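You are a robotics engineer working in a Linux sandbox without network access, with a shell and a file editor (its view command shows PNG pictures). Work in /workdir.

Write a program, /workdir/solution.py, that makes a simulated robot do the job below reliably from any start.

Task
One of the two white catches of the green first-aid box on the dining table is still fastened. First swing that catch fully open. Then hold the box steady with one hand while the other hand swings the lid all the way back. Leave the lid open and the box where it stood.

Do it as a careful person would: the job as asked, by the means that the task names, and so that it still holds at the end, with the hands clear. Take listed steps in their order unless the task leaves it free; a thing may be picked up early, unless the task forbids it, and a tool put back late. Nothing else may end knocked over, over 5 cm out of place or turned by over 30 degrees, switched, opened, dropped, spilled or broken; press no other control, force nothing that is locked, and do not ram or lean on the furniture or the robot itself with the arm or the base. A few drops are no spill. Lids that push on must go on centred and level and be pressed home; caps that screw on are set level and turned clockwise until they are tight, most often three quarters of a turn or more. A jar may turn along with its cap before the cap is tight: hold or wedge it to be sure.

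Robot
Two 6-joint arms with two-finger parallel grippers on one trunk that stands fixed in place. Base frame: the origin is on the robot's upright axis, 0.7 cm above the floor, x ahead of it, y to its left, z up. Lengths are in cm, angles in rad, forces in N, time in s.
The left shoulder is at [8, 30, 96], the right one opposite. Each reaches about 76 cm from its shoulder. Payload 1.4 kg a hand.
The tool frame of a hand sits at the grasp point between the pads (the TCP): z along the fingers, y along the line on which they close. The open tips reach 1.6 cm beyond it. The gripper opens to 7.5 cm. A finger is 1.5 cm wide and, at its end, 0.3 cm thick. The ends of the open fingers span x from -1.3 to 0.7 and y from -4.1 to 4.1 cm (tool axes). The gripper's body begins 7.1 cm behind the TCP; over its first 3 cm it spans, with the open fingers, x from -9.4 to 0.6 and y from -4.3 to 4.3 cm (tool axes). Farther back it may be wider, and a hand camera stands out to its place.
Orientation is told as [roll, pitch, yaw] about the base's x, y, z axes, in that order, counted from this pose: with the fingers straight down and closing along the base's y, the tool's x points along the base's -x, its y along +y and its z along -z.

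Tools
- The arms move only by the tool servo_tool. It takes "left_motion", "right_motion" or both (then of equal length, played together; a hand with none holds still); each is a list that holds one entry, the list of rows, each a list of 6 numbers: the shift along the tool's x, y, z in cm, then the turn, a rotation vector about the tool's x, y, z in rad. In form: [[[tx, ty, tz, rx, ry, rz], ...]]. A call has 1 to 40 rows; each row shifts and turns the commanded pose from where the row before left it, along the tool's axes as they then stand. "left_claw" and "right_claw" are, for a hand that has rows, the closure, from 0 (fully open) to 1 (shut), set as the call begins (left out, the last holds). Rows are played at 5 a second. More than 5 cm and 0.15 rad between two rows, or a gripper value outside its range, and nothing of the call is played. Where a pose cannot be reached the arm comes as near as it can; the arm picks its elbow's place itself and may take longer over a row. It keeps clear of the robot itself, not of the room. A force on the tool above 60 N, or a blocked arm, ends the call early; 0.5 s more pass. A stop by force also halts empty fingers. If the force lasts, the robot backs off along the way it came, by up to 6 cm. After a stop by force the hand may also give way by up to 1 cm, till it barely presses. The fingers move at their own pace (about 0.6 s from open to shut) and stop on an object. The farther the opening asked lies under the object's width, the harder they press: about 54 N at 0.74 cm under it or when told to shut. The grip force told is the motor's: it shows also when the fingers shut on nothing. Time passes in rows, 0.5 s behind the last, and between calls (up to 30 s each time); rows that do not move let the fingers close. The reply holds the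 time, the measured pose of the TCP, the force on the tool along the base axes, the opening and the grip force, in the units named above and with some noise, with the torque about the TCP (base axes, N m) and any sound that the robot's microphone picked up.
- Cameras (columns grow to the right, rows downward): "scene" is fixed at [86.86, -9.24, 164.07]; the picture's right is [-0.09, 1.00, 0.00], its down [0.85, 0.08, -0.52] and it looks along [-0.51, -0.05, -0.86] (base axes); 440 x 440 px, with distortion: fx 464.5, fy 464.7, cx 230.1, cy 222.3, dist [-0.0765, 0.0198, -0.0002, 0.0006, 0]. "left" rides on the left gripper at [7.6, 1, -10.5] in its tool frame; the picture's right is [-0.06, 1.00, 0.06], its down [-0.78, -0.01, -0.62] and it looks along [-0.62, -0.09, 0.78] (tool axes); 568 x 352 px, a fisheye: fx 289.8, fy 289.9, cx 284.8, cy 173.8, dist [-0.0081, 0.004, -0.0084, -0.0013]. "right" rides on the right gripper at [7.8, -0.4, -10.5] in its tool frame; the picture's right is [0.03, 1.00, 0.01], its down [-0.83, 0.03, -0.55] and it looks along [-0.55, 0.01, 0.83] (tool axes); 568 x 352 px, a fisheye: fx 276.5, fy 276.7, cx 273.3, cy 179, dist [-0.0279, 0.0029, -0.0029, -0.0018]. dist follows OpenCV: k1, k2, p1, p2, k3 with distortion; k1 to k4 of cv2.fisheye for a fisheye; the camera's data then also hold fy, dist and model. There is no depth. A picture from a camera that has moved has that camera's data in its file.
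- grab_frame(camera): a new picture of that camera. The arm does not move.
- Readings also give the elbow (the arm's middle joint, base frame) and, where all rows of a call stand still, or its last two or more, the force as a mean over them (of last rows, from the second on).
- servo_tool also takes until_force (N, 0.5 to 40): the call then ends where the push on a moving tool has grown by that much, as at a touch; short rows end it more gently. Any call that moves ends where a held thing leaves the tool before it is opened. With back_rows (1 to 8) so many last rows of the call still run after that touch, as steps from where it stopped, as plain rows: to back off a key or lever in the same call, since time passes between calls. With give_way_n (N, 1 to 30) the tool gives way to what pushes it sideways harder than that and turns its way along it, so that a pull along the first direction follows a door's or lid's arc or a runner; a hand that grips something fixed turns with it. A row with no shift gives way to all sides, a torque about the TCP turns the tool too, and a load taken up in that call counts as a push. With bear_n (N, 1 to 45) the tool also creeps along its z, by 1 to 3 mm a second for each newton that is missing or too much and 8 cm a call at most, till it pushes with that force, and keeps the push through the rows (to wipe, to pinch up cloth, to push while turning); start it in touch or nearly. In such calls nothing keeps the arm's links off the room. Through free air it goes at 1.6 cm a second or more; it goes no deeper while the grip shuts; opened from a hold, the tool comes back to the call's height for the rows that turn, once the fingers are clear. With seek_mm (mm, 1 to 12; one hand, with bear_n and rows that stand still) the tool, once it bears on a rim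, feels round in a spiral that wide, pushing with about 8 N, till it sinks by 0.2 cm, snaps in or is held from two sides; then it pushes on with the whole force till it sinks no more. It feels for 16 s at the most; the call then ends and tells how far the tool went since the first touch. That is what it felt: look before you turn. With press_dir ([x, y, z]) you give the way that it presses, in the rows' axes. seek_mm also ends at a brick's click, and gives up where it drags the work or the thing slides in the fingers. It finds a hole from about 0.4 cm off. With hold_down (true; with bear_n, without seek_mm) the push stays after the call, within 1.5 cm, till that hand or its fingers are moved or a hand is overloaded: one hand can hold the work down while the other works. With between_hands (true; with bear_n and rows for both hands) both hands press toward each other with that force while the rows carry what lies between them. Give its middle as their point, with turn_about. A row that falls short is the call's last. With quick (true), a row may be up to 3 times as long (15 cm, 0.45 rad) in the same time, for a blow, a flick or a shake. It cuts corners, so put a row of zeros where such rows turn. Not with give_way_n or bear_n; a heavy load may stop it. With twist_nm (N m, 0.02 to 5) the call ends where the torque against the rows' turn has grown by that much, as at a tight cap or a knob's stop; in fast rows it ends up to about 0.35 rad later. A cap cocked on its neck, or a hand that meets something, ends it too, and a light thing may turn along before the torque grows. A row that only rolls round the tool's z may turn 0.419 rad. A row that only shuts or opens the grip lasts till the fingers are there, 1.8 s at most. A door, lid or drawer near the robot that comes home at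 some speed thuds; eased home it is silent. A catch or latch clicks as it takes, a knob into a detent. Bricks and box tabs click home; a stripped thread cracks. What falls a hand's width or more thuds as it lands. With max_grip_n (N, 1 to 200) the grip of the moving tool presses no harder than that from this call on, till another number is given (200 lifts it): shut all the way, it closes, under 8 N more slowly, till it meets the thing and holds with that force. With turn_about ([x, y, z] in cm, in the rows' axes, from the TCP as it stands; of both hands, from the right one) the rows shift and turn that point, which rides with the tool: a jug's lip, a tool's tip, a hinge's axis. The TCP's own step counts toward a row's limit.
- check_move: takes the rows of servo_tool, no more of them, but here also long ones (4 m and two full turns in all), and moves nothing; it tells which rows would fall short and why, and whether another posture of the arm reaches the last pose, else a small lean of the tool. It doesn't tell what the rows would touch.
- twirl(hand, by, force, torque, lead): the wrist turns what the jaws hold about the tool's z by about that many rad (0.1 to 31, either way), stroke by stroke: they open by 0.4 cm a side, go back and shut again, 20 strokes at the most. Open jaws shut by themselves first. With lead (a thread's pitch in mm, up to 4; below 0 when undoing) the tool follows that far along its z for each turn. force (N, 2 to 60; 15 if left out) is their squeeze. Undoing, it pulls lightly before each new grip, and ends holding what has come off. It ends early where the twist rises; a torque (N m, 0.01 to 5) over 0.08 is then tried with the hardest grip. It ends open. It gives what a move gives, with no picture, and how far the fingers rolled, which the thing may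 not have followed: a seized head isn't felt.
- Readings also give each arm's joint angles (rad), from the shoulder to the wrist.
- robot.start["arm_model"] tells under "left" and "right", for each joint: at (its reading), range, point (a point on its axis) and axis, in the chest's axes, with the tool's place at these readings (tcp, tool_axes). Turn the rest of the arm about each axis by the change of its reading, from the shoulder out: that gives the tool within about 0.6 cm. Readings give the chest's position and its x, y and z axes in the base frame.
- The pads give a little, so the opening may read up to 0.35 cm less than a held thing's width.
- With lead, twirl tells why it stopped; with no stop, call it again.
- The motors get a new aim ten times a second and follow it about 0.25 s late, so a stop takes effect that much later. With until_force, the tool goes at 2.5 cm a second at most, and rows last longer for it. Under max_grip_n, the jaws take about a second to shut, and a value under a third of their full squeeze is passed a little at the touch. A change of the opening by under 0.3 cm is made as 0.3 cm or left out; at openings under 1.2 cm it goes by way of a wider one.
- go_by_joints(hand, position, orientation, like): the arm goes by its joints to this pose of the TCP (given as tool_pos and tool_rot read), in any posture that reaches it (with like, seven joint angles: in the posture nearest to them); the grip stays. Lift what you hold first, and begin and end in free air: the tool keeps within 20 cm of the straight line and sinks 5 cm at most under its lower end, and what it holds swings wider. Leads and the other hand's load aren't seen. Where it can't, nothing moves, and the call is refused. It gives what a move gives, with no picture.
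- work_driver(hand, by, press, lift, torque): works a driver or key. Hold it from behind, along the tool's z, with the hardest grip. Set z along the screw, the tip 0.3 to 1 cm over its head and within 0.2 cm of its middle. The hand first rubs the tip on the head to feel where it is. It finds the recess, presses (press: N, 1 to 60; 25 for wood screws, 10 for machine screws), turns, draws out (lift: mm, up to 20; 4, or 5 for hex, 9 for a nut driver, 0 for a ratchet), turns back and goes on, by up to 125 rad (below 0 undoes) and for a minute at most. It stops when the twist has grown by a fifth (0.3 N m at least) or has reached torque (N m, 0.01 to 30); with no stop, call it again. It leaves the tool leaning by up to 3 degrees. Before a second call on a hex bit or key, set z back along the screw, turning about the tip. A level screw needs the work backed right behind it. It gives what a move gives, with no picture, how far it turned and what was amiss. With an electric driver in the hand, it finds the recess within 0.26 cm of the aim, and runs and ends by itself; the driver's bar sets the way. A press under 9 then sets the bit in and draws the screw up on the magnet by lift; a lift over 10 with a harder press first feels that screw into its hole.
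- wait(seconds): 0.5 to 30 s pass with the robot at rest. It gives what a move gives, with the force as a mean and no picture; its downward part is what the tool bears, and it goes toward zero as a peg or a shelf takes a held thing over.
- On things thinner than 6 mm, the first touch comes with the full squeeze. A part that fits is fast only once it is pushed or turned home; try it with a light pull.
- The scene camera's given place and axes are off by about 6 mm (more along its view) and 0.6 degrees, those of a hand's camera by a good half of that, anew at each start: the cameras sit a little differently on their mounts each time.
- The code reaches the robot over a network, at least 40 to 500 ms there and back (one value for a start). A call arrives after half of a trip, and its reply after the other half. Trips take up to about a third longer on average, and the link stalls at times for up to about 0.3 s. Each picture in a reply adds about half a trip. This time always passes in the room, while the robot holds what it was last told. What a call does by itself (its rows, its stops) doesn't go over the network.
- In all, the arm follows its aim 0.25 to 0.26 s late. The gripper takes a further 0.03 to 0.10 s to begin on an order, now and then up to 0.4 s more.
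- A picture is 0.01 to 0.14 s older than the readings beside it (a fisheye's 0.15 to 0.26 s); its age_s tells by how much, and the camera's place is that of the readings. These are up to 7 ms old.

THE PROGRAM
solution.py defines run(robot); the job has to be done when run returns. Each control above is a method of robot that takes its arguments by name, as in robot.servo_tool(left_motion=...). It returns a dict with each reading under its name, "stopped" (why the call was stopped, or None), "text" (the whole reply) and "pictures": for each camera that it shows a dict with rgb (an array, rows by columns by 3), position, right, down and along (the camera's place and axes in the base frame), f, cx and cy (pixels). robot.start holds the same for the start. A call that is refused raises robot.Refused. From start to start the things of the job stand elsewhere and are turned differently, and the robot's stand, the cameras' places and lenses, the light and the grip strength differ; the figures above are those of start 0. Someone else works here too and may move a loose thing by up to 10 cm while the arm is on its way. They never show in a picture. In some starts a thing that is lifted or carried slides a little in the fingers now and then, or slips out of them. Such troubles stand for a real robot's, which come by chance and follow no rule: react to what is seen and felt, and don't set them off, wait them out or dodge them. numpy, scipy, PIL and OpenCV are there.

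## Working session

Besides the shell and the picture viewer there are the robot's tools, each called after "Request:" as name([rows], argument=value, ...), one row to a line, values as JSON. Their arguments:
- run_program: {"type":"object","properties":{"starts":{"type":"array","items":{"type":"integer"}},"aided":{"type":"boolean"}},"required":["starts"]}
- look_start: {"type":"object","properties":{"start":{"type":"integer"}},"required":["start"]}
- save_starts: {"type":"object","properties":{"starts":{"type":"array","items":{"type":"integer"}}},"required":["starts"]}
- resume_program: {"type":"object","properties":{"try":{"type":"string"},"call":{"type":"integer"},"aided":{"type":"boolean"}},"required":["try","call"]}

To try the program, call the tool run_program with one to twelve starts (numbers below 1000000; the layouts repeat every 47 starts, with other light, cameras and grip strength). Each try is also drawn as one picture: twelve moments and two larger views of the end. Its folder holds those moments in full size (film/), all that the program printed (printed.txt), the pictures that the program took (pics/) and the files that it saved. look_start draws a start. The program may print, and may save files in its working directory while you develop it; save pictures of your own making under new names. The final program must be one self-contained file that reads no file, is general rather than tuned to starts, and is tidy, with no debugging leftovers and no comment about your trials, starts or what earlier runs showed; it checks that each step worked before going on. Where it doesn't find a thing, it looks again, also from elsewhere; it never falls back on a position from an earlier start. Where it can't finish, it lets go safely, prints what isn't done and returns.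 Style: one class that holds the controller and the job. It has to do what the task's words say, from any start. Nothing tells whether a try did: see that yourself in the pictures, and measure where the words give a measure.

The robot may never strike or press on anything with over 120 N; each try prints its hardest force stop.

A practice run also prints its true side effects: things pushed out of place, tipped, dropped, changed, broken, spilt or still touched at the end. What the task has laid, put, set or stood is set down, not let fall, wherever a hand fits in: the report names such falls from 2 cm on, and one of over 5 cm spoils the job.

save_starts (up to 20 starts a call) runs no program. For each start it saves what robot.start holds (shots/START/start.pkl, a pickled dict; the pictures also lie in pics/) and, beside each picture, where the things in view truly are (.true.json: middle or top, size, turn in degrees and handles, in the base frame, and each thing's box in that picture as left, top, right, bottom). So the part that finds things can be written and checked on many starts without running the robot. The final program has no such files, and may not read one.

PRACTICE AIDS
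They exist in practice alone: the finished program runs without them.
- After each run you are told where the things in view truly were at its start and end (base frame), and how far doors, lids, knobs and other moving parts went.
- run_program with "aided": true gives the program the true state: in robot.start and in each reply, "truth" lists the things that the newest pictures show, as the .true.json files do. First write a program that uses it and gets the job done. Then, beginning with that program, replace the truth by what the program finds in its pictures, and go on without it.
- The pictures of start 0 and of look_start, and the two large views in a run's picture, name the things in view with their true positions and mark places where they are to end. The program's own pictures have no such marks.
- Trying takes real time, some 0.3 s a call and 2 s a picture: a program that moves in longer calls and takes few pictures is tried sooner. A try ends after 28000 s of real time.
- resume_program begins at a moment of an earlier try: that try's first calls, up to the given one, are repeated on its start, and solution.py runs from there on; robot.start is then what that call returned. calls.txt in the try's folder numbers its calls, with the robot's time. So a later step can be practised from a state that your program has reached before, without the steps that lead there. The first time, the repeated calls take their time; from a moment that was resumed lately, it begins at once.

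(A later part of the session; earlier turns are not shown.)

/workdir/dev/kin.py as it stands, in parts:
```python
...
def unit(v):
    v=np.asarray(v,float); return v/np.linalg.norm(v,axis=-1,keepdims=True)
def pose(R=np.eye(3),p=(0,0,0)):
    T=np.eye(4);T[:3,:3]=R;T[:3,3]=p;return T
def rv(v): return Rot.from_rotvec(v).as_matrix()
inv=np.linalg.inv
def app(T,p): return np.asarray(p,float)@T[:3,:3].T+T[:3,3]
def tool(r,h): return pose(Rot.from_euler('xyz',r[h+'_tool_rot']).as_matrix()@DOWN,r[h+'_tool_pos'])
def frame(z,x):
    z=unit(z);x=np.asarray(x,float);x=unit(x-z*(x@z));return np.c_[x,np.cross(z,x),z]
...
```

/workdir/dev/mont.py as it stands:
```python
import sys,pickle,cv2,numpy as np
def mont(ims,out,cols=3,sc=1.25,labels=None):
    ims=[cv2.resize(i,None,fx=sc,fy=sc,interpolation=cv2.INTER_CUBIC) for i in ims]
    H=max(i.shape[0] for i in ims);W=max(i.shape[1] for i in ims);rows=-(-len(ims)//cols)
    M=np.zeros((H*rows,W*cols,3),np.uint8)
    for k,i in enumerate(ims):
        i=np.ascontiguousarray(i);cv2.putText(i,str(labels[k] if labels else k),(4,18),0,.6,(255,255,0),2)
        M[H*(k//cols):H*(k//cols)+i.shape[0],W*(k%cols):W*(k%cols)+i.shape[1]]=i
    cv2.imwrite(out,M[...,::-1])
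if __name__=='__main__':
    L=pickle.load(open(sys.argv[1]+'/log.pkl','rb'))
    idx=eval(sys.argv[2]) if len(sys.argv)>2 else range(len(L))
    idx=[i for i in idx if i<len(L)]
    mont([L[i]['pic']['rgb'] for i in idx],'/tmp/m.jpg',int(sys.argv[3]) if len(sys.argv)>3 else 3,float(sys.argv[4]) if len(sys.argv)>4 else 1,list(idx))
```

View /tmp/m.jpg

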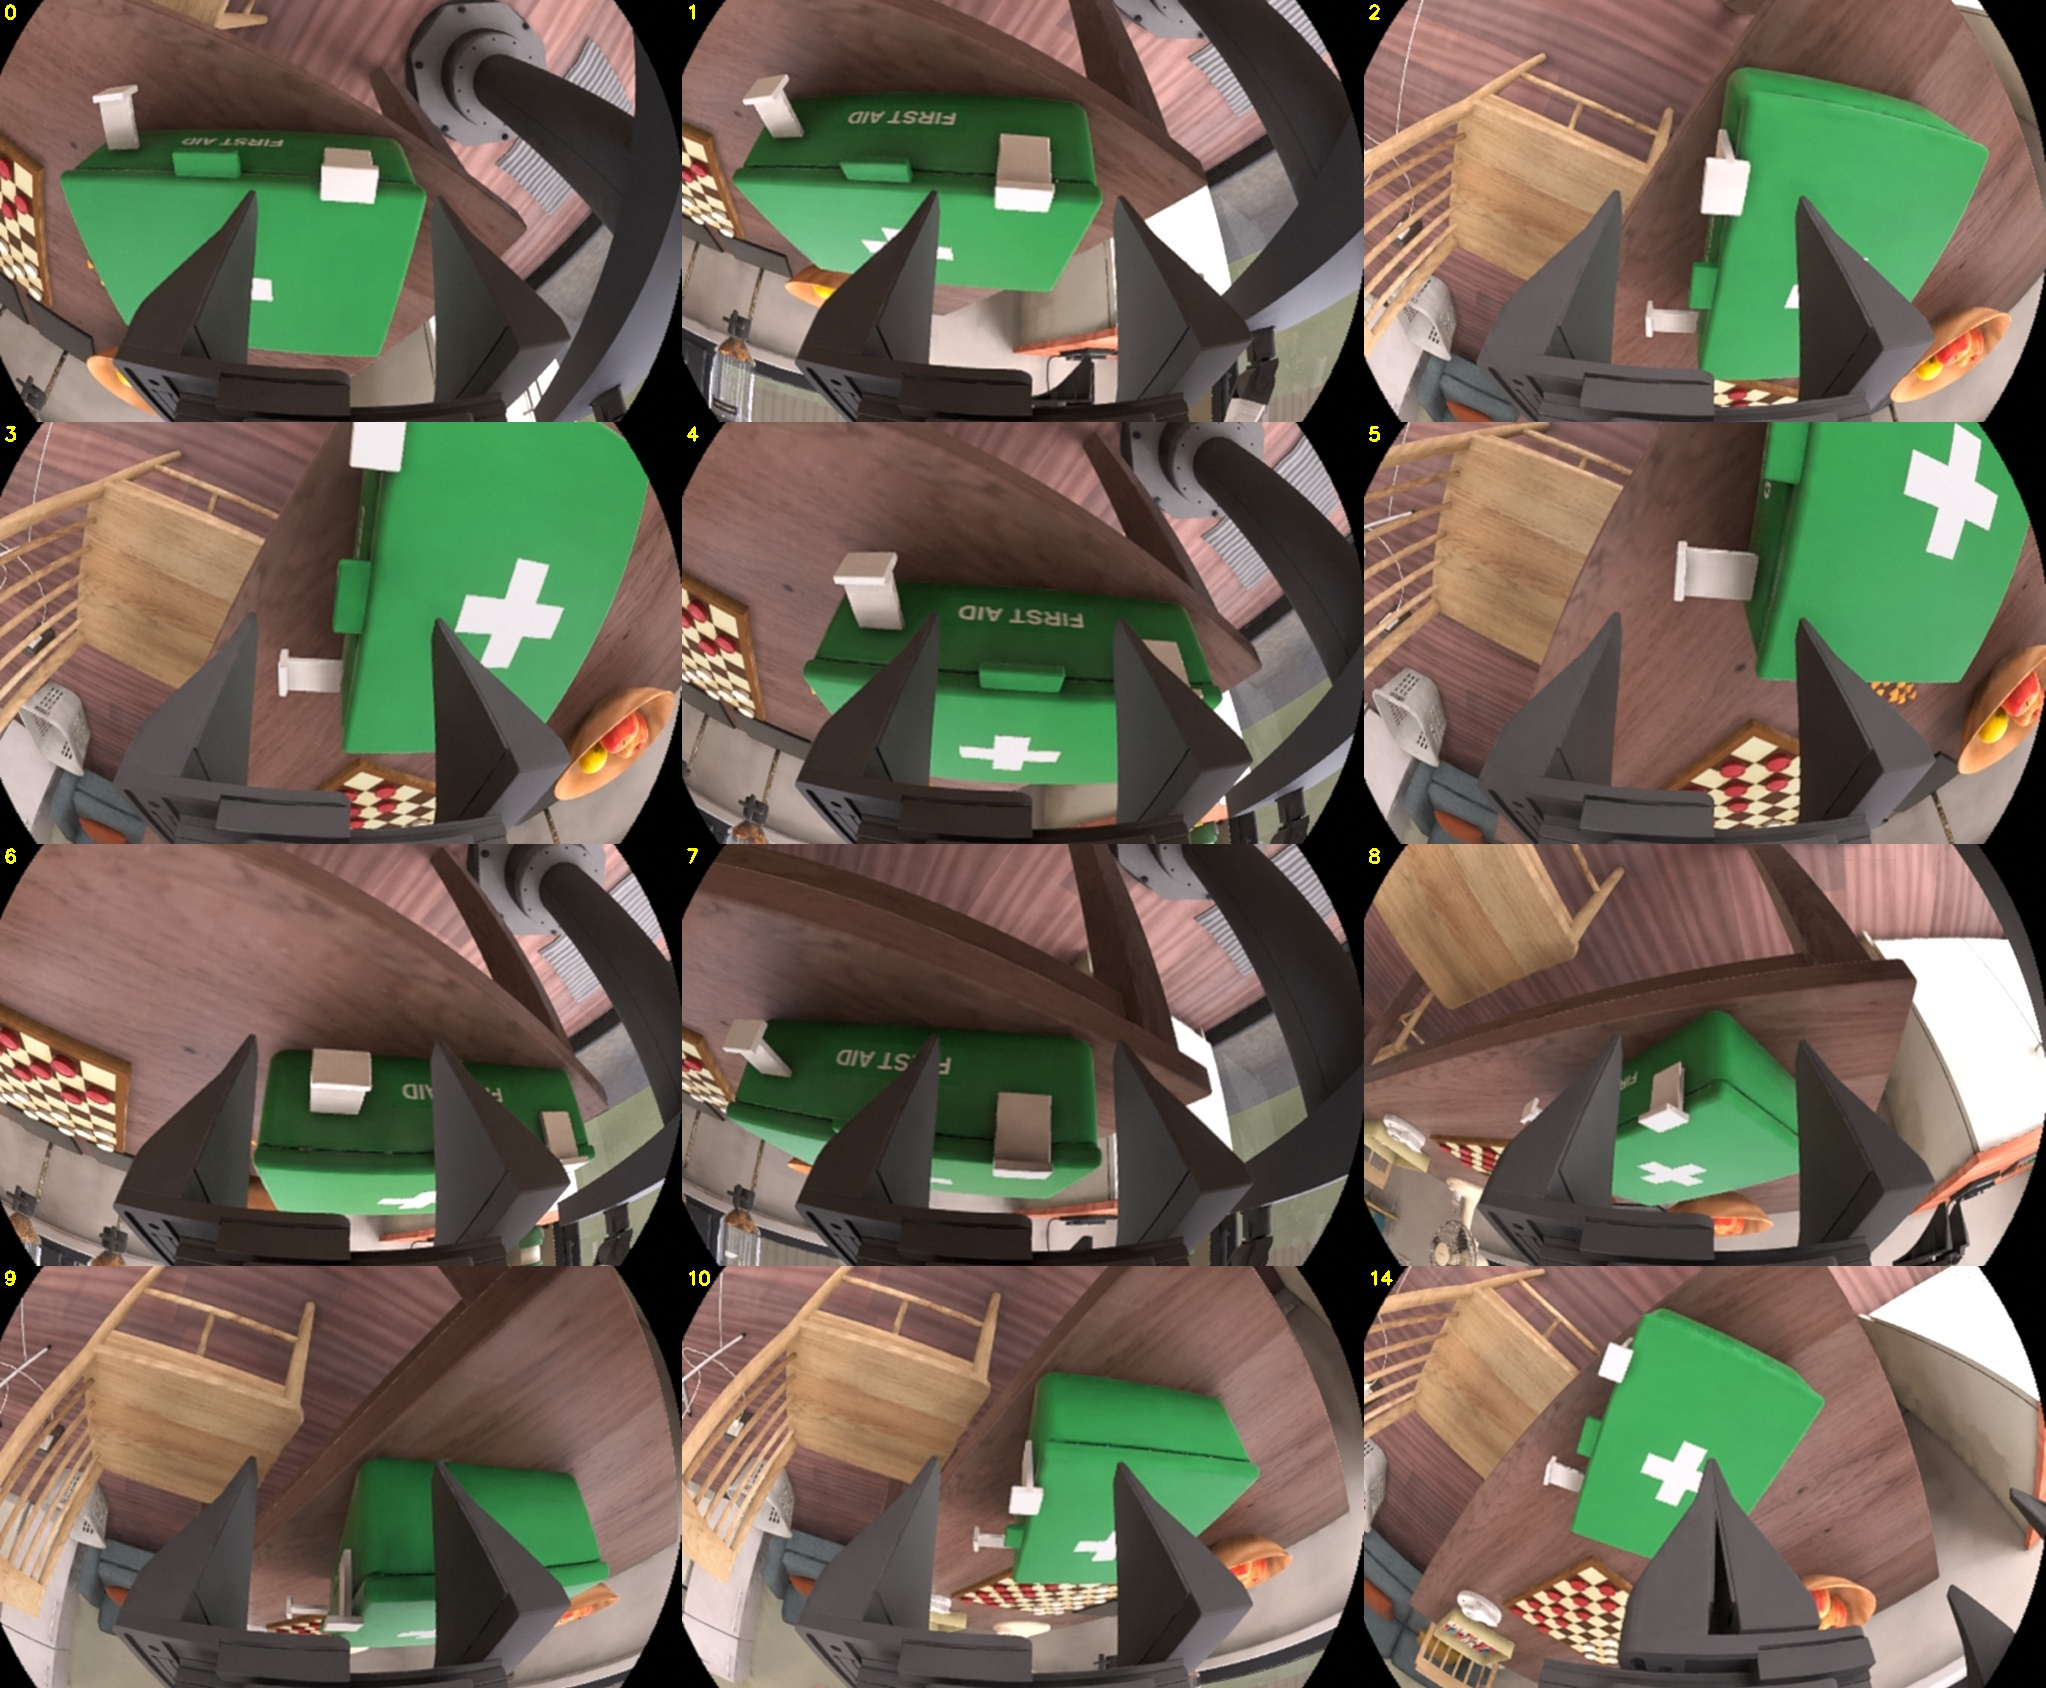

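```bash
cd /workdir; python3 - <<'E'
import sys;sys.path.insert(0,'dev')
from mont import *
L=pickle.load(open('runs/003_start0/log.pkl','rb'))
idx=[12,13,15,16,11,17]
mont([(255*(L[i]['pic']['rgb']/255)**.6).astype(np.uint8) for i in idx],'/tmp/m.jpg',2,1.5,idx)
E
```

```text
(no output)
```

View /tmp/m.jpg

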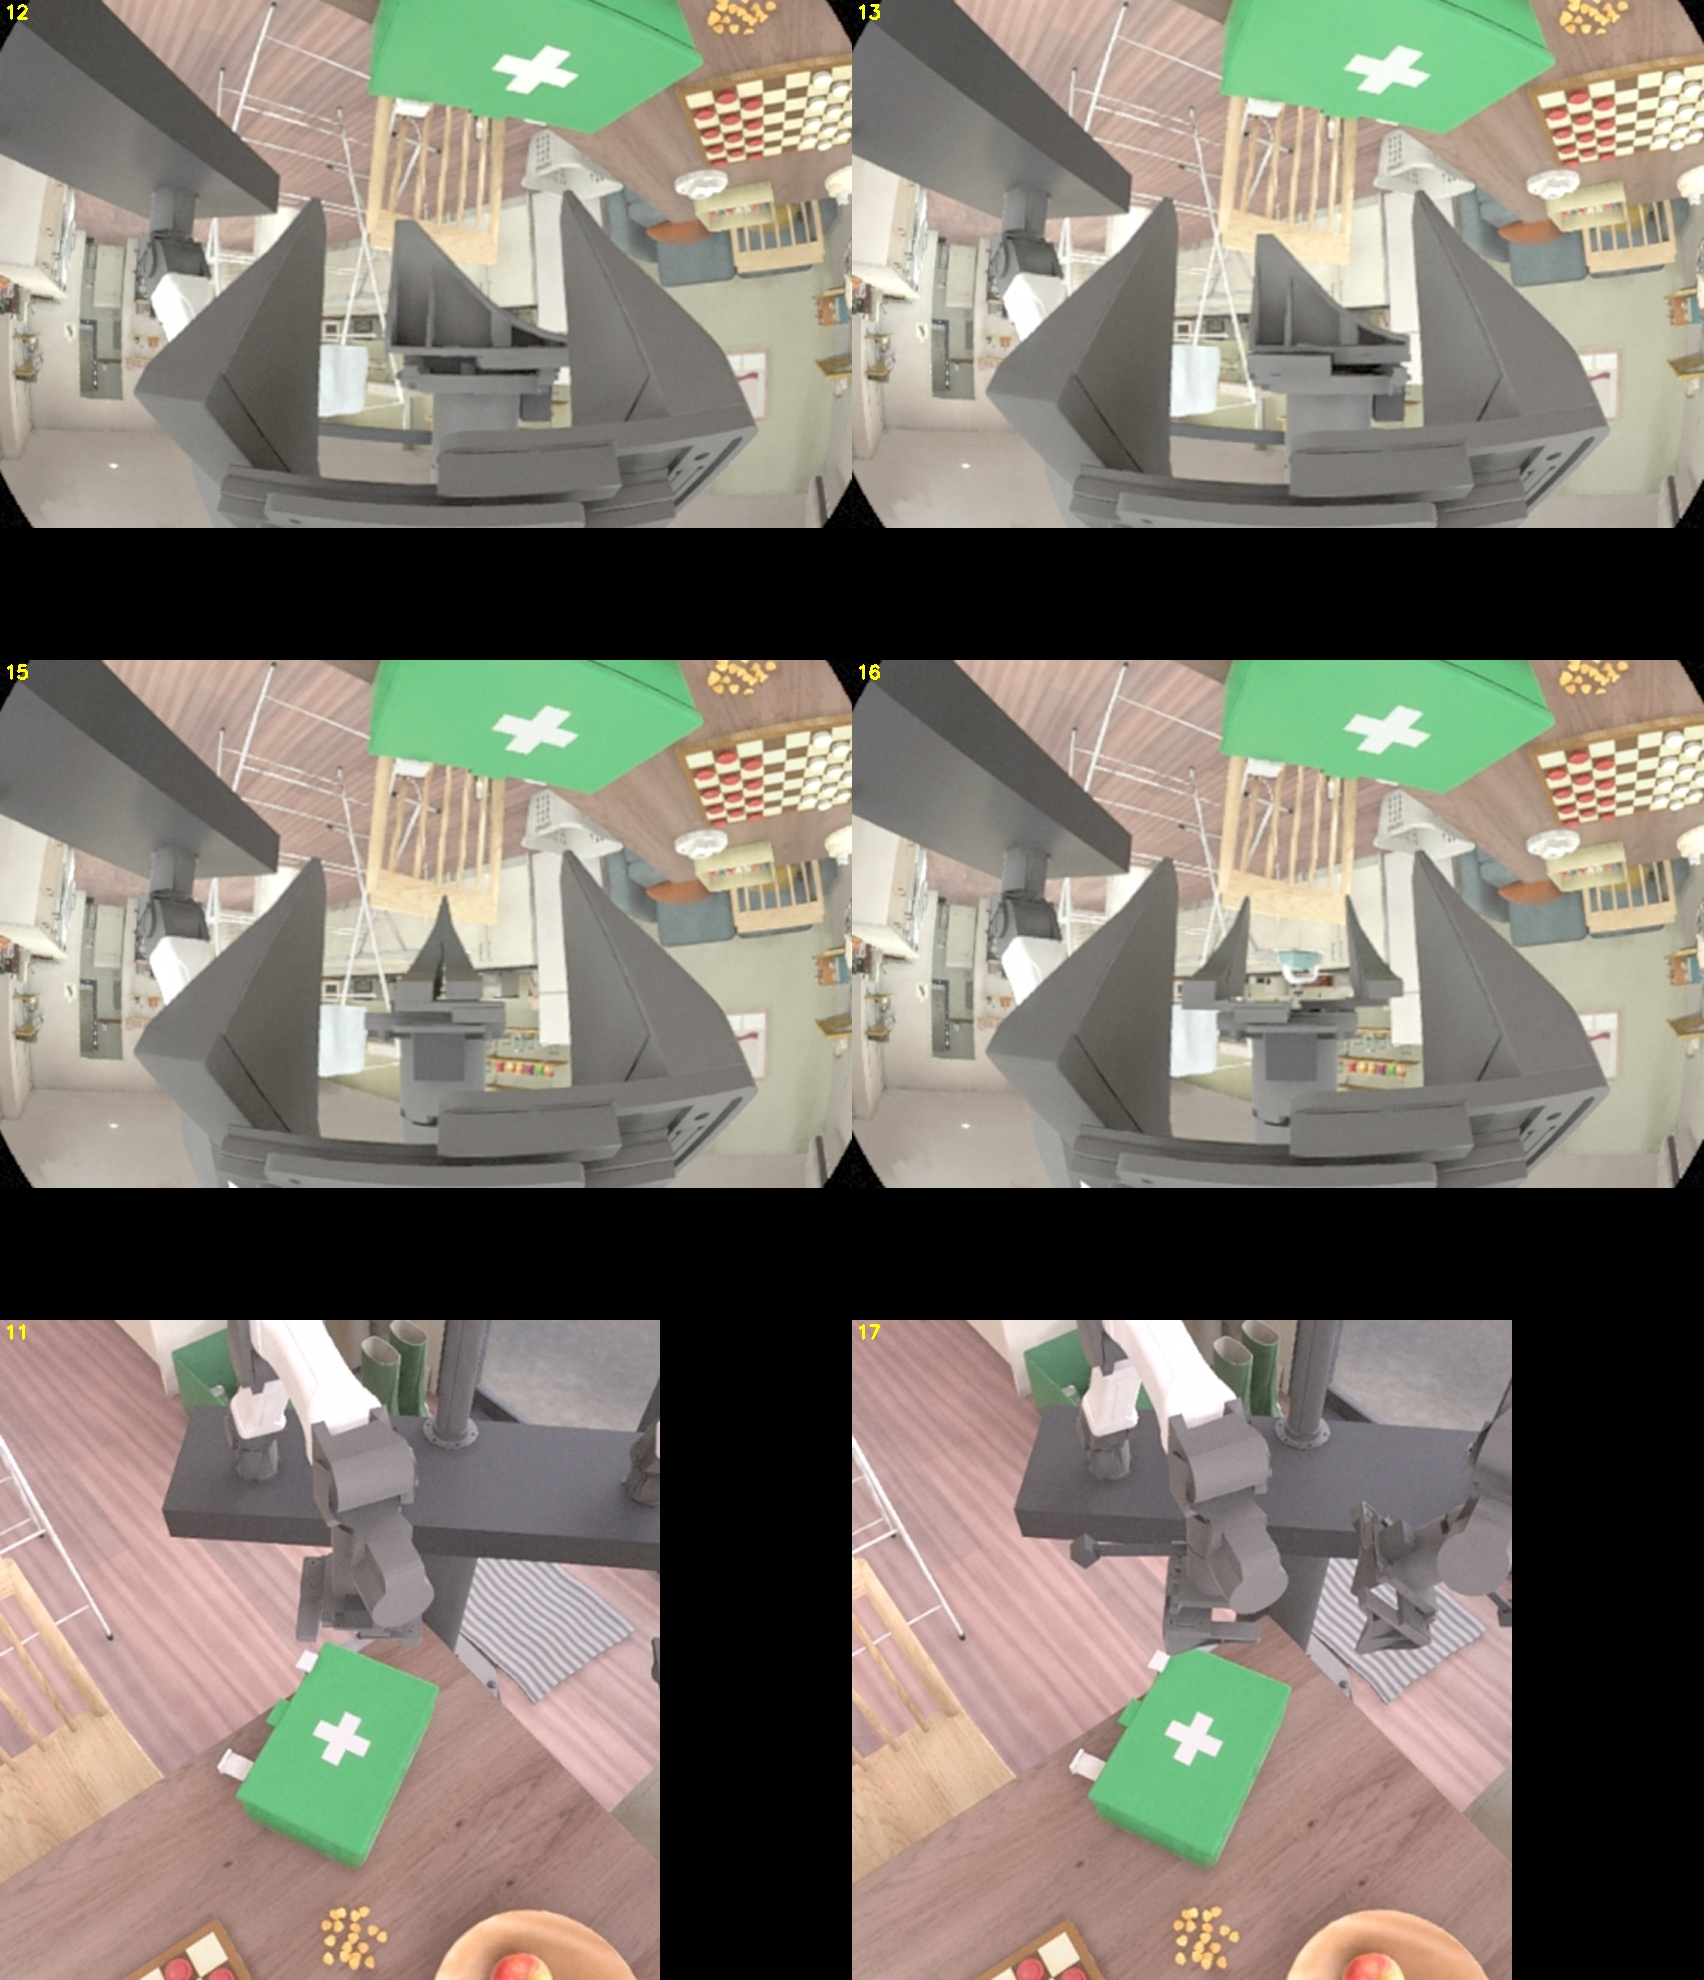

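```bash
cd /workdir; python3 - <<'E'
import sys;sys.path.insert(0,'dev')
from mont import *
L=pickle.load(open('runs/003_start0/log.pkl','rb'))
cr=[(9,220,210),(10,220,130),(3,240,90),(5,240,70),(4,210,130),(8,230,130),(7,230,170),(9,400,160),(14,240,20)]
mont([(255*(L[i]['pic']['rgb'][y:y+120,x:x+150]/255)**.7).astype(np.uint8) for i,x,y in cr],'/tmp/m.jpg',3,4,[c[0] for c in cr])
E
```

```text
(no output)
```

View /tmp/m.jpg

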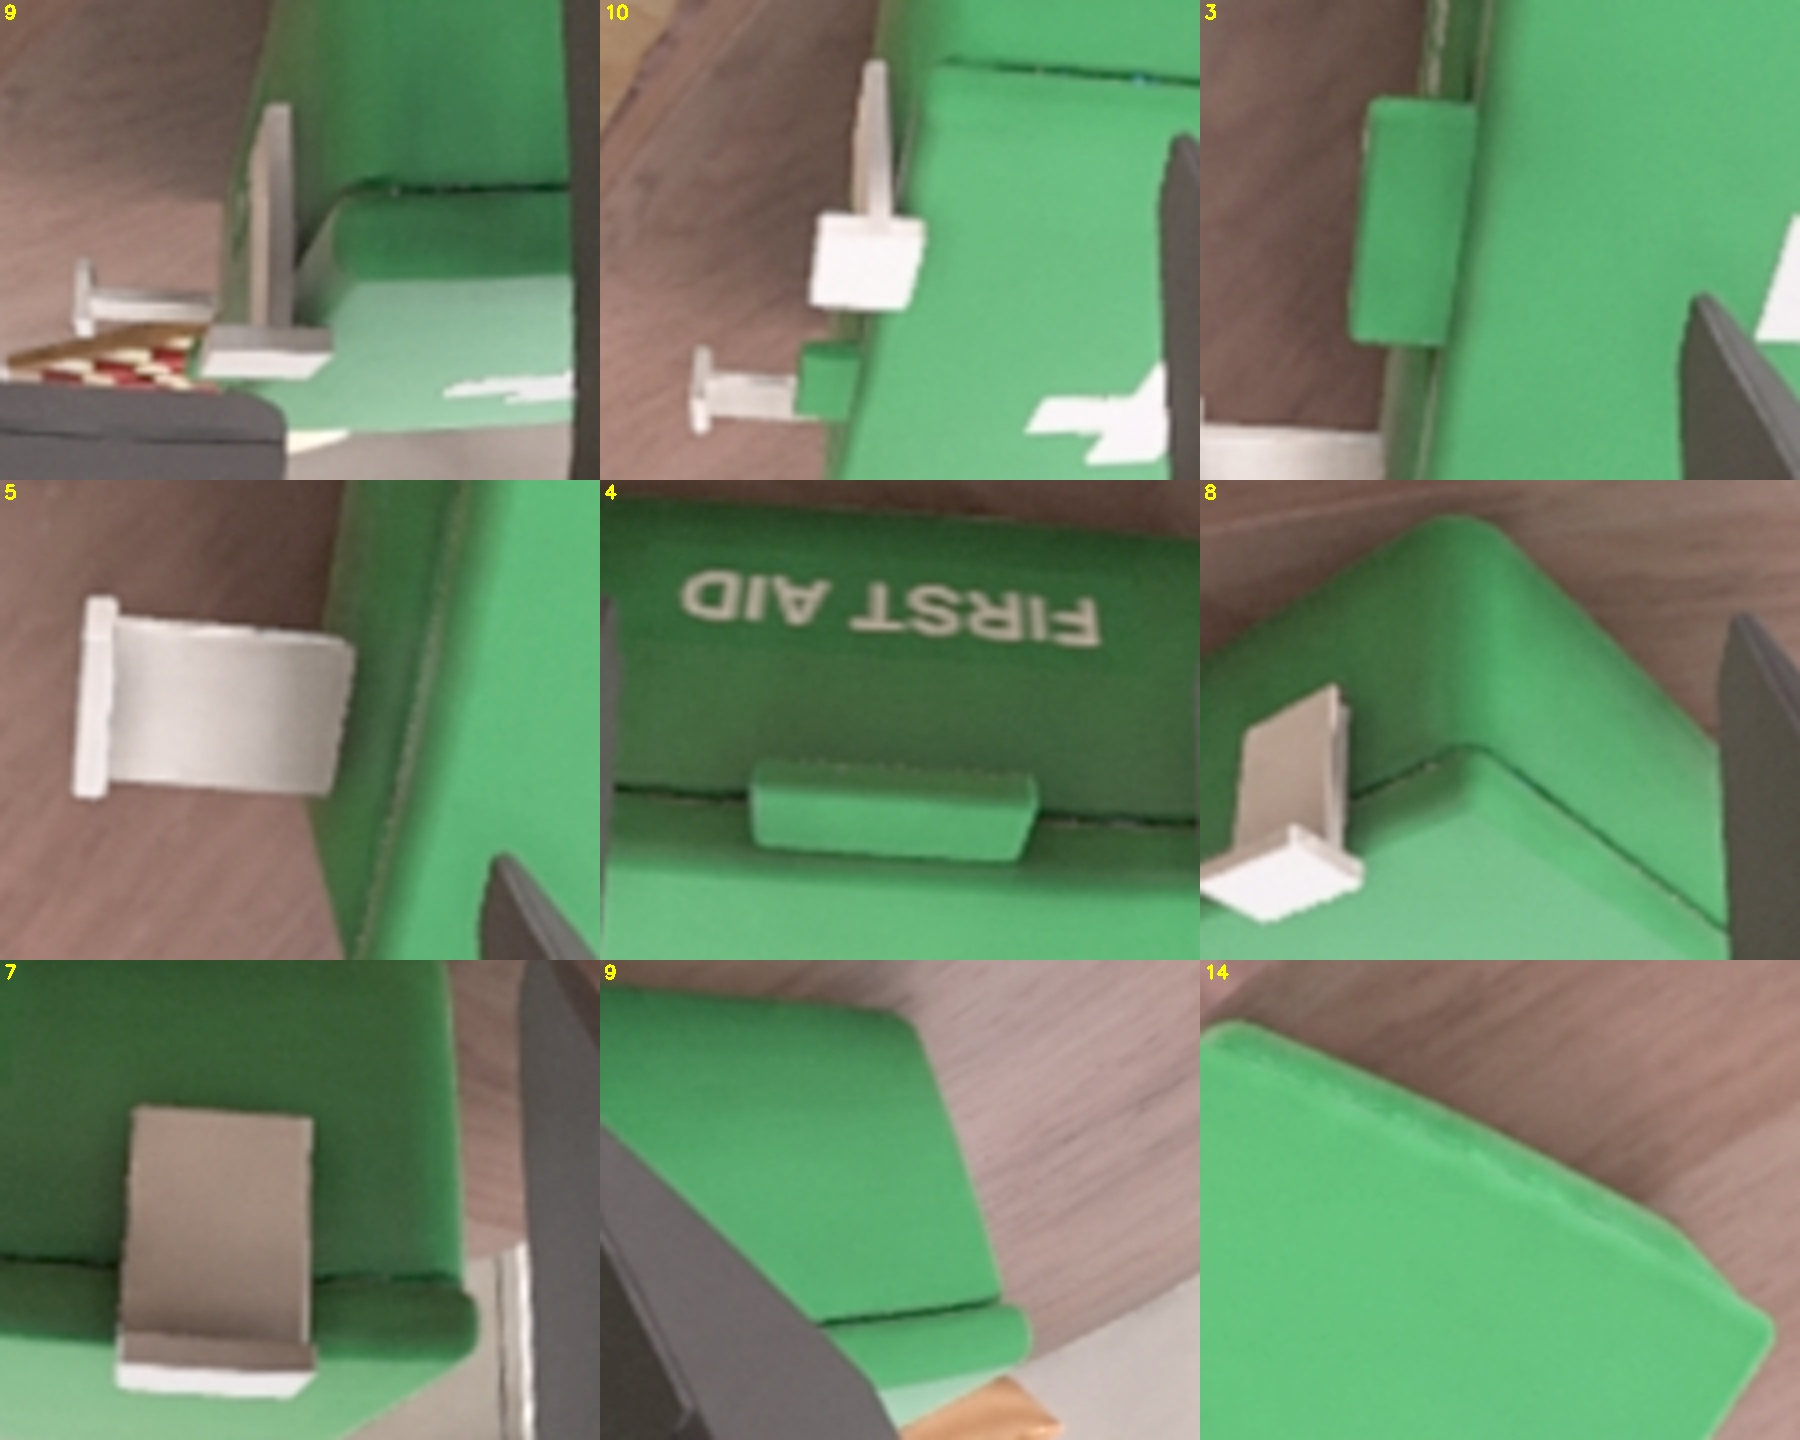

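```bash
cd /workdir/dev; cat > vis.py <<'E'
import cv2
from scipy import ndimage as ndi
PAR=dict(bu=12.5,bv=8.5,br=.6,lu=12.7,lv=8.7,l0=7.05,l1=8.4,lr=.5,tu=2.,tv=10.,t0=7.4,t1=8.,pu=1.2,p0=4.7,pf=9.1,pb=8.8,cu=1.3,cf=10.,cb=8.,c0=8.6,c1=9.,xl=3.5,xw=1.1,b0=0.)
def hinge(v,z,a):
    R=rv([a,0,0]);p=np.array([0,v,z]);return pose(R,p-R@p)
def lidT(a): return hinge(8.7,7.2,-a)
def catT(a): return hinge(-8.93,4.7,a)
def parts(ang,P=None):
    class p: pass
    for k,v in (P or PAR).items(): setattr(p,k,v)
    L=lidT(ang[2]);o=[(np.eye(4),[-p.bu,-p.bv,p.b0],[p.bu,p.bv,7.],p.br,1),(L,[-p.lu,-p.lv,p.l0],[p.lu,p.lv,p.l1],p.lr,1),(L,[-p.tu,-p.tv,p.t0],[p.tu,-8.4,p.t1],.15,1),
     (L,[-p.xl,-p.xw,p.l1],[p.xl,p.xw,p.l1+.02],0,2),(L,[-p.xw,-p.xl,p.l1],[p.xw,p.xl,p.l1+.02],0,2)]
    for u,a in zip((-8,8),ang):
        C=catT(a);o+=[(C,[u-p.pu,-p.pf,p.p0],[u+p.pu,-p.pb,p.c0+.1],.03,2),(C,[u-p.cu,-p.cf,p.c0],[u+p.cu,-p.cb,p.c1],.06,2)]
    return o
def camT(pic):
    U,_,V=np.linalg.svd(np.c_[pic['right'],pic['down'],pic['along']]);return pose(U@V,pic['position'])
def project(pic,X):
    d=pic['dist'];r=np.hypot(X[...,0],X[...,1])+1e-9
    if pic['model']=='fisheye':
        t=np.arctan2(r,X[...,2]);t2=np.minimum(t,1.25)**2;k=t*(1+t2*(d[0]+t2*(d[1]+t2*(d[2]+t2*d[3]))))/r
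    else:
        t2=(r/X[...,2])**2;k=(1+t2*(d[0]+t2*d[1]))/X[...,2]
    return np.stack([pic['cx']+pic['f']*k*X[...,0],pic['cy']+pic['fy']*k*X[...,1]],-1)
def rays(pic,px):
    K=np.array([[pic['f'],0,pic['cx']],[0,pic['fy'],pic['cy']],[0,0,1]]);px=np.array(px,float).reshape(-1,1,2)
    u=(cv2.fisheye if pic['model']=='fisheye' else cv2).undistortPoints(px,K,np.array(pic['dist'],float))[:,0]
    return unit(np.c_[u,np.ones(len(u))])
def cast(pts,eye,X):
    out=[]
    for T,lo,hi,r,c in pts:
        Ti=inv(T);o=app(Ti,eye);d=app(Ti,X)-o+1e-12
        a=(np.array(lo)+.2*r-o)/d;b=(np.array(hi)-.2*r-o)/d
        t0=np.minimum(a,b).max(1);t1=np.maximum(a,b).min(1)
        out.append(np.where((t0<t1)&(t0>0),t0,np.inf))
    return np.array(out)
def template():
    I,S,D=[],[],[]
    for i,(T,lo,hi,r,c) in enumerate(parts([0,0,0])):
        for ax in range(3):
            n=int(round((hi[ax]-lo[ax]-2*r)/(.6 if i<2 else .3)))
            for a in(-1,1):
                for b in(-1,1):
                    for t in (np.arange(n)+.5)/max(n,1)*2-1:
                        I.append(i);S.append(np.roll([t,a,b],ax));D.append(np.roll([1,0,0],ax))
    return np.array(I),np.array(S),np.array(D,float)
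TI,TS,TD=template()
def contour(ang,eye,P=None,sel=None):
    pts=parts(ang,P);k=np.arange(len(TI)) if sel is None else sel;I=TI[k];S=TS[k];D=TD[k]
    T=np.array([p[0] for p in pts])[I];lo,hi,r,c=[np.array([p[j] for p in pts])[I] for j in(1,2,3,4)];r=r[:,None]
    R=T[:,:3,:3];X=(lo+hi)/2+S*((hi-lo)/2-r);e=np.einsum('nji,nj->ni',R,eye-T[:,:3,3])
    N=unit(np.cross(D,X-e));N*=np.sign((N*S).sum(1))[:,None];ok=(N*S).min(1)>-1e-9
    X=np.einsum('nij,nj->ni',R,X+r*N)+T[:,:3,3];N=np.einsum('nij,nj->ni',R,N)
    if sel is not None: return X
    k,X,N,I,c=k[ok],X[ok],N[ok],I[ok],c[ok];cl=np.array([p[4] for p in pts]);ok=np.ones(len(k),bool);outs=[]
    for off in(-.1,.08,.3):
        t=cast(pts,eye,X+off*N);t[I,np.arange(len(I))]=np.inf
        ok&=t.min(0)>.995 if off>0 else t[2:].min(0)>.98
        outs.append(np.where(np.isfinite(t.min(0)),cl[t.argmin(0)],0))
    ok&=(outs[1]==outs[2])&(outs[1]!=c)
    return k[ok],X[ok],N[ok],c[ok],outs[1][ok]
def maps(pic):
    im=cv2.GaussianBlur(pic['rgb'].astype(np.float32),(0,0),.7);R,G,B=im[...,0],im[...,1],im[...,2]
    g=np.minimum(G-R,2.5*(G-B))/(G+R+20)
    return np.dstack([im,np.clip((g-.03)/.14,0,1),im.min(2)/120])
def sample(M,px): return cv2.remap(M,px[...,0].astype(np.float32),px[...,1].astype(np.float32),cv2.INTER_LINEAR,borderMode=cv2.BORDER_REPLICATE)
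def handmask(pic,E,w):
    H,W=pic['rgb'].shape[:2];m=np.zeros((H,W),np.uint8);Ei=inv(E)
    for s in(-1,1):
        lev=[[(x,s*(w/2+y),z) for x in(x0,x1) for y in(0,th)] for z,x0,x1,th in[(1.6,-.3,.7,.3),(-2,-3,.8,1.2),(-5.7,-7,1,2.9),(-7.2,-9.4,1,2.9)]]
        for a,b in zip(lev,lev[1:]): cv2.fillConvexPoly(m,cv2.convexHull(project(pic,app(Ei,a+b)).astype(np.int32)),1)
    b=[(x,y,z) for x in(-9.4,.8) for y in np.linspace(-6,6,7) for z in(-6,-10)]
    cv2.fillConvexPoly(m,cv2.convexHull(project(pic,app(Ei,b)).astype(np.int32)),1)
    m=cv2.dilate(m,np.ones((21,21),np.uint8))
    m|=cv2.dilate(cv2.morphologyEx((pic['rgb'].max(2)<12).astype(np.uint8),cv2.MORPH_OPEN,np.ones((5,5),np.uint8)),np.ones((13,13),np.uint8))
    return m
def measure(pic,M,mask,C,ang,reach,P=None):
    k,X,N,ci,co=contour(ang,C[:3,3],P);Ci=inv(C);p=project(pic,app(Ci,X));n=project(pic,app(Ci,X+.01*N))-p;n=unit(n)
    H,W=mask.shape;ok=(p[:,0]>3)&(p[:,0]<W-4)&(p[:,1]>3)&(p[:,1]<H-4);ok[ok]=mask[p[ok,1].astype(int),p[ok,0].astype(int)]==0
    k,p,n,ci,co=k[ok],p[ok],n[ok],ci[ok],co[ok]
    t=np.arange(-reach-4,reach+4.01,.5);q=p[:,None]+t[None,:,None]*n[:,None];rgb=sample(M[...,:3],q);S=sample(M[...,3:],q);bad=sample(mask,q)>0
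    f=np.where((ci==1)[:,None],S[...,0],np.where((co==1)[:,None],-S[...,0],S[...,1]))
    d=np.zeros_like(f);d[:,8:-8]=f[:,5:-11]-f[:,11:-5];d[bad]=0
    j=(d*np.exp(-.5*(t/reach)**2)).argmax(1);a=np.arange(len(j));w=np.clip(d[a,j]*2.5-.5,0,1)
    win=rgb[a[:,None],j[:,None]+np.arange(-6,7)];dc=win[:,:2].mean(1)-win[:,-2:].mean(1)
    g=np.maximum(0,((win[:,:-1]-win[:,1:])*dc[:,None]).sum(2))**2+1e-9
    off=t[j]+(g*(np.arange(12)-5.5)*.5).sum(1)/g.sum(1)
    return k,p+off[:,None]*n,n,w,off
def fit(pic,C0,ang,mask,free=(),reaches=(30,30,20,20,12,8,5,3,3),P=None,sig=(2,.1)):
    M=maps(pic);ang=np.array(ang,float);free=list(free);x=np.zeros(6+len(free));pw=np.r_[[1/sig[0]]*3,[1/sig[1]]*3,[2]*len(free)]
    def st(x):
        a=ang.copy();a[free]+=x[6:];return C0@pose(rv(x[3:6]),x[:3]),a
    for reach in reaches:
        C,a=st(x);k,q,n,w,off=measure(pic,M,mask,C,a,reach,P)
        def res(x):
            C,a=st(x);return ((project(pic,app(inv(C),contour(a,C[:3,3],P,k)))-q)*n).sum(1)
        r=res(x);J=np.array([(res(x+1e-4*e)-r)/1e-4 for e in np.eye(len(x))]).T;dx=0*x
        for it in range(5):
            W=w/(1+((r+J@dx)/(reach/4))**2)/(reach*.8)**2
            dx=-np.linalg.solve(J.T@(J*W[:,None])+np.diag(pw**2),J.T@(W*r)+pw**2*x)
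        x=x+dx
    e=np.abs(r+J@dx);C,a=st(x)
    return C,a,dict(n=len(e),good=float(((e<1.5)&(w>.2)).mean()),med=float(np.median(e[w>.2])),k=k,q=q,nn=n,w=w,e=e)
def overlay(pic,C,a,info=None,sc=2,P=None):
    im=cv2.resize(pic['rgb'],None,fx=sc,fy=sc,interpolation=cv2.INTER_CUBIC)
    k=info['k'] if info else contour(a,C[:3,3],P)[0];p=project(pic,app(inv(C),contour(a,C[:3,3],P,k)))
    for i,u in enumerate(p):
        good=info is None or(info['e'][i]<1.5 and info['w'][i]>.2)
        cv2.circle(im,tuple(np.round((u+.5)*sc-.5).astype(int).tolist()),1,(255,0,255) if good else(255,255,0),-1)
    return im
def trueB(T):
    b=T['first-aid box'];a=-unit(T['first-aid box lid']['axis'])
    if 'first-aid box right catch' in T: a=unit(np.array(T['first-aid box right catch']['pivot'])-T['first-aid box left catch']['pivot'])+a
    return pose(frame([0,0,1],a),b['centre'][:2]+[b['foot_top_z'][0]])
E
cat > t2.py <<'E'
exec(open('kin.py').read());exec(open('vis.py').read())
from mont import mont
from scipy.optimize import least_squares
import time
np.set_printoptions(precision=2,suppress=True,linewidth=160)
L=[l for l in pickle.load(open('../runs/003_start0/log.pkl','rb')) if l['cam']!='scene']
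L=[L[i] for i in [0,1,2,3,4,5,6,7,8,9,10,11,13]]
ang=[0,np.pi/2,0];P=dict(PAR);Cs=[None]*len(L)
for rnd in range(3):
    inf=[]
    for i,l in enumerate(L):
        pic=l['pic'];B=trueB(l['T']);h=l['cam'];E=inv(tool(l['last'],h))@camT(pic);C0=inv(B)@camT(pic)
        t=time.time();C,a,info=fit(pic,C0,ang,handmask(pic,E,l['last'][h+'_grip_width']),P=P);Cs[i]=C;inf.append(info)
        Tt=B@C@inv(E);Tm=tool(l['last'],h)
        if rnd!=1:print(i,info['n'],round(info['good'],2),round(info['med'],2),Tt[:3,3]-Tm[:3,3],np.degrees(Rot.from_matrix(Tt[:3,:3]@Tm[:3,:3].T).as_rotvec()),round(time.time()-t,2))
    keys=[k for k in P]
    def res(x):
        Q=dict(P);Q.update({k:P[k]+v for k,v in zip(keys,x)});o=[np.array([(Q[k]-PAR[k])*(30 if k in('bu','bv') else 1) for k in keys])]
        for i,l in enumerate(L):
            y=x[len(keys)+6*i:][:6];C=Cs[i]@pose(rv(y[3:]),y[:3]);f=inf[i]
            o.append(f['w']*((project(l['pic'],app(inv(C),contour(ang,C[:3,3],Q,f['k'])))-f['q'])*f['nn']).sum(1))
        return np.concatenate(o)
    if rnd<2:
        x=least_squares(res,np.zeros(len(keys)+6*len(L)),loss='soft_l1',f_scale=.5,max_nfev=10).x
        P={k:round(float(P[k]+v),2) for k,v in zip(keys,x)};print(P)
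mont([overlay(l['pic'],C,ang,f,2,P) for l,C,f in zip(L,Cs,inf)][1:10],'/tmp/m.jpg',3,.6)
E
python3 t2.py
```

```text
0 196 0.76 0.57 [0.49 0.32 0.13] [ 0.83 -1.1   1.57] 0.09
1 239 0.74 0.36 [0.47 0.36 0.43] [-0.35 -1.76  1.82] 0.08
2 160 0.81 0.33 [ 0.22 -0.49 -0.08] [-0.04 -1.22  2.25] 0.08
3 212 0.84 0.52 [ 0.13 -0.41 -0.4 ] [ 0.65 -1.49  1.76] 0.08
4 120 0.62 0.27 [0.4  0.05 0.55] [-0.24 -1.7   1.78] 0.07
5 184 0.77 0.45 [ 0.16 -0.35 -0.04] [-1.03 -2.14  2.29] 0.08
6 126 0.68 0.38 [0.87 0.5  0.01] [-0.71 -1.16  1.93] 0.08
7 138 0.72 0.35 [0.97 0.2  0.19] [-0.14 -1.89  1.45] 0.07
8 84 0.8 0.31 [ 1.18  0.19 -0.06] [-1.1  -0.23  2.1 ] 0.07
9 97 0.63 0.26 [-0.26 -0.45  0.34] [-0.28 -1.4   1.93] 0.07
10 208 0.79 0.43 [ 0.24 -0.39  0.26] [-0.28 -0.17  1.74] 0.08
11 201 0.96 0.31 [-0.21 -0.13  0.01] [ 2.05 -0.02  1.7 ] 0.08
12 249 0.8 0.33 [ 0.1  -0.21 -0.14] [ 0.83 -2.21  1.97] 0.08
{'bu': 12.48, 'bv': 8.43, 'br': 1.19, 'lu': 12.5, 'lv': 8.47, 'l0': 6.94, 'l1': 8.35, 'lr': 0.49, 'tu': 1.99, 'tv': 9.98, 't0': 7.41, 't1': 7.96, 'pu': 1.39, 'p0': 4.6, 'pf': 9.14, 'pb': 8.73, 'cu': 1.41, 'cf': 10.01, 'cb': 8.01, 'c0': 8.51, 'c1': 8.99, 'xl': 3.52, 'xw': 1.13, 'b0': -0.43}
{'bu': 12.46, 'bv': 8.38, 'br': 1.13, 'lu': 12.48, 'lv': 8.46, 'l0': 7.0, 'l1': 8.35, 'lr': 0.46, 'tu': 1.98, 'tv': 9.99, 't0': 7.4, 't1': 7.96, 'pu': 1.41, 'p0': 4.59, 'pf': 9.13, 'pb': 8.74, 'cu': 1.42, 'cf': 10.02, 'cb': 8.03, 'c0': 8.49, 'c1': 8.99, 'xl': 3.52, 'xw': 1.13, 'b0': -0.44}
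0 194 0.97 0.22 [ 0.66  0.46 -0.28] [ 0.9  -1.48  1.82] 0.08
1 239 0.95 0.14 [0.66 0.5  0.12] [-0.08 -1.97  2.01] 0.08
2 158 0.94 0.21 [ 0.26 -0.5  -0.37] [ 0.09 -1.52  2.16] 0.07
3 206 0.92 0.16 [ 0.24 -0.37 -0.32] [-0.13 -1.19  2.31] 0.08
4 118 0.9 0.17 [ 0.66  0.54 -0.03] [-0.26 -1.55  2.03] 0.07
5 184 0.98 0.14 [ 0.2  -0.34 -0.35] [-0.33 -1.29  2.21] 0.08
6 126 0.96 0.14 [ 0.72  0.56 -0.  ] [-0.75 -1.52  2.01] 0.07
7 137 0.86 0.18 [0.78 0.38 0.12] [-0.95 -1.93  1.41] 0.07
8 82 0.98 0.12 [ 0.64 -0.16 -0.06] [ 0.36 -1.8   1.85] 0.07
9 84 0.7 0.27 [ 0.28 -0.5  -0.07] [ 0.31 -0.52  1.94] 0.07
10 201 0.95 0.2 [ 0.26 -0.45 -0.02] [-0.45 -0.79  1.95] 0.08
11 202 0.99 0.15 [-0.12 -0.61 -0.33] [2.01 0.09 1.73] 0.08
12 243 0.99 0.13 [ 0.35 -0.21 -0.4 ] [ 0.48 -1.72  2.13] 0.08
```

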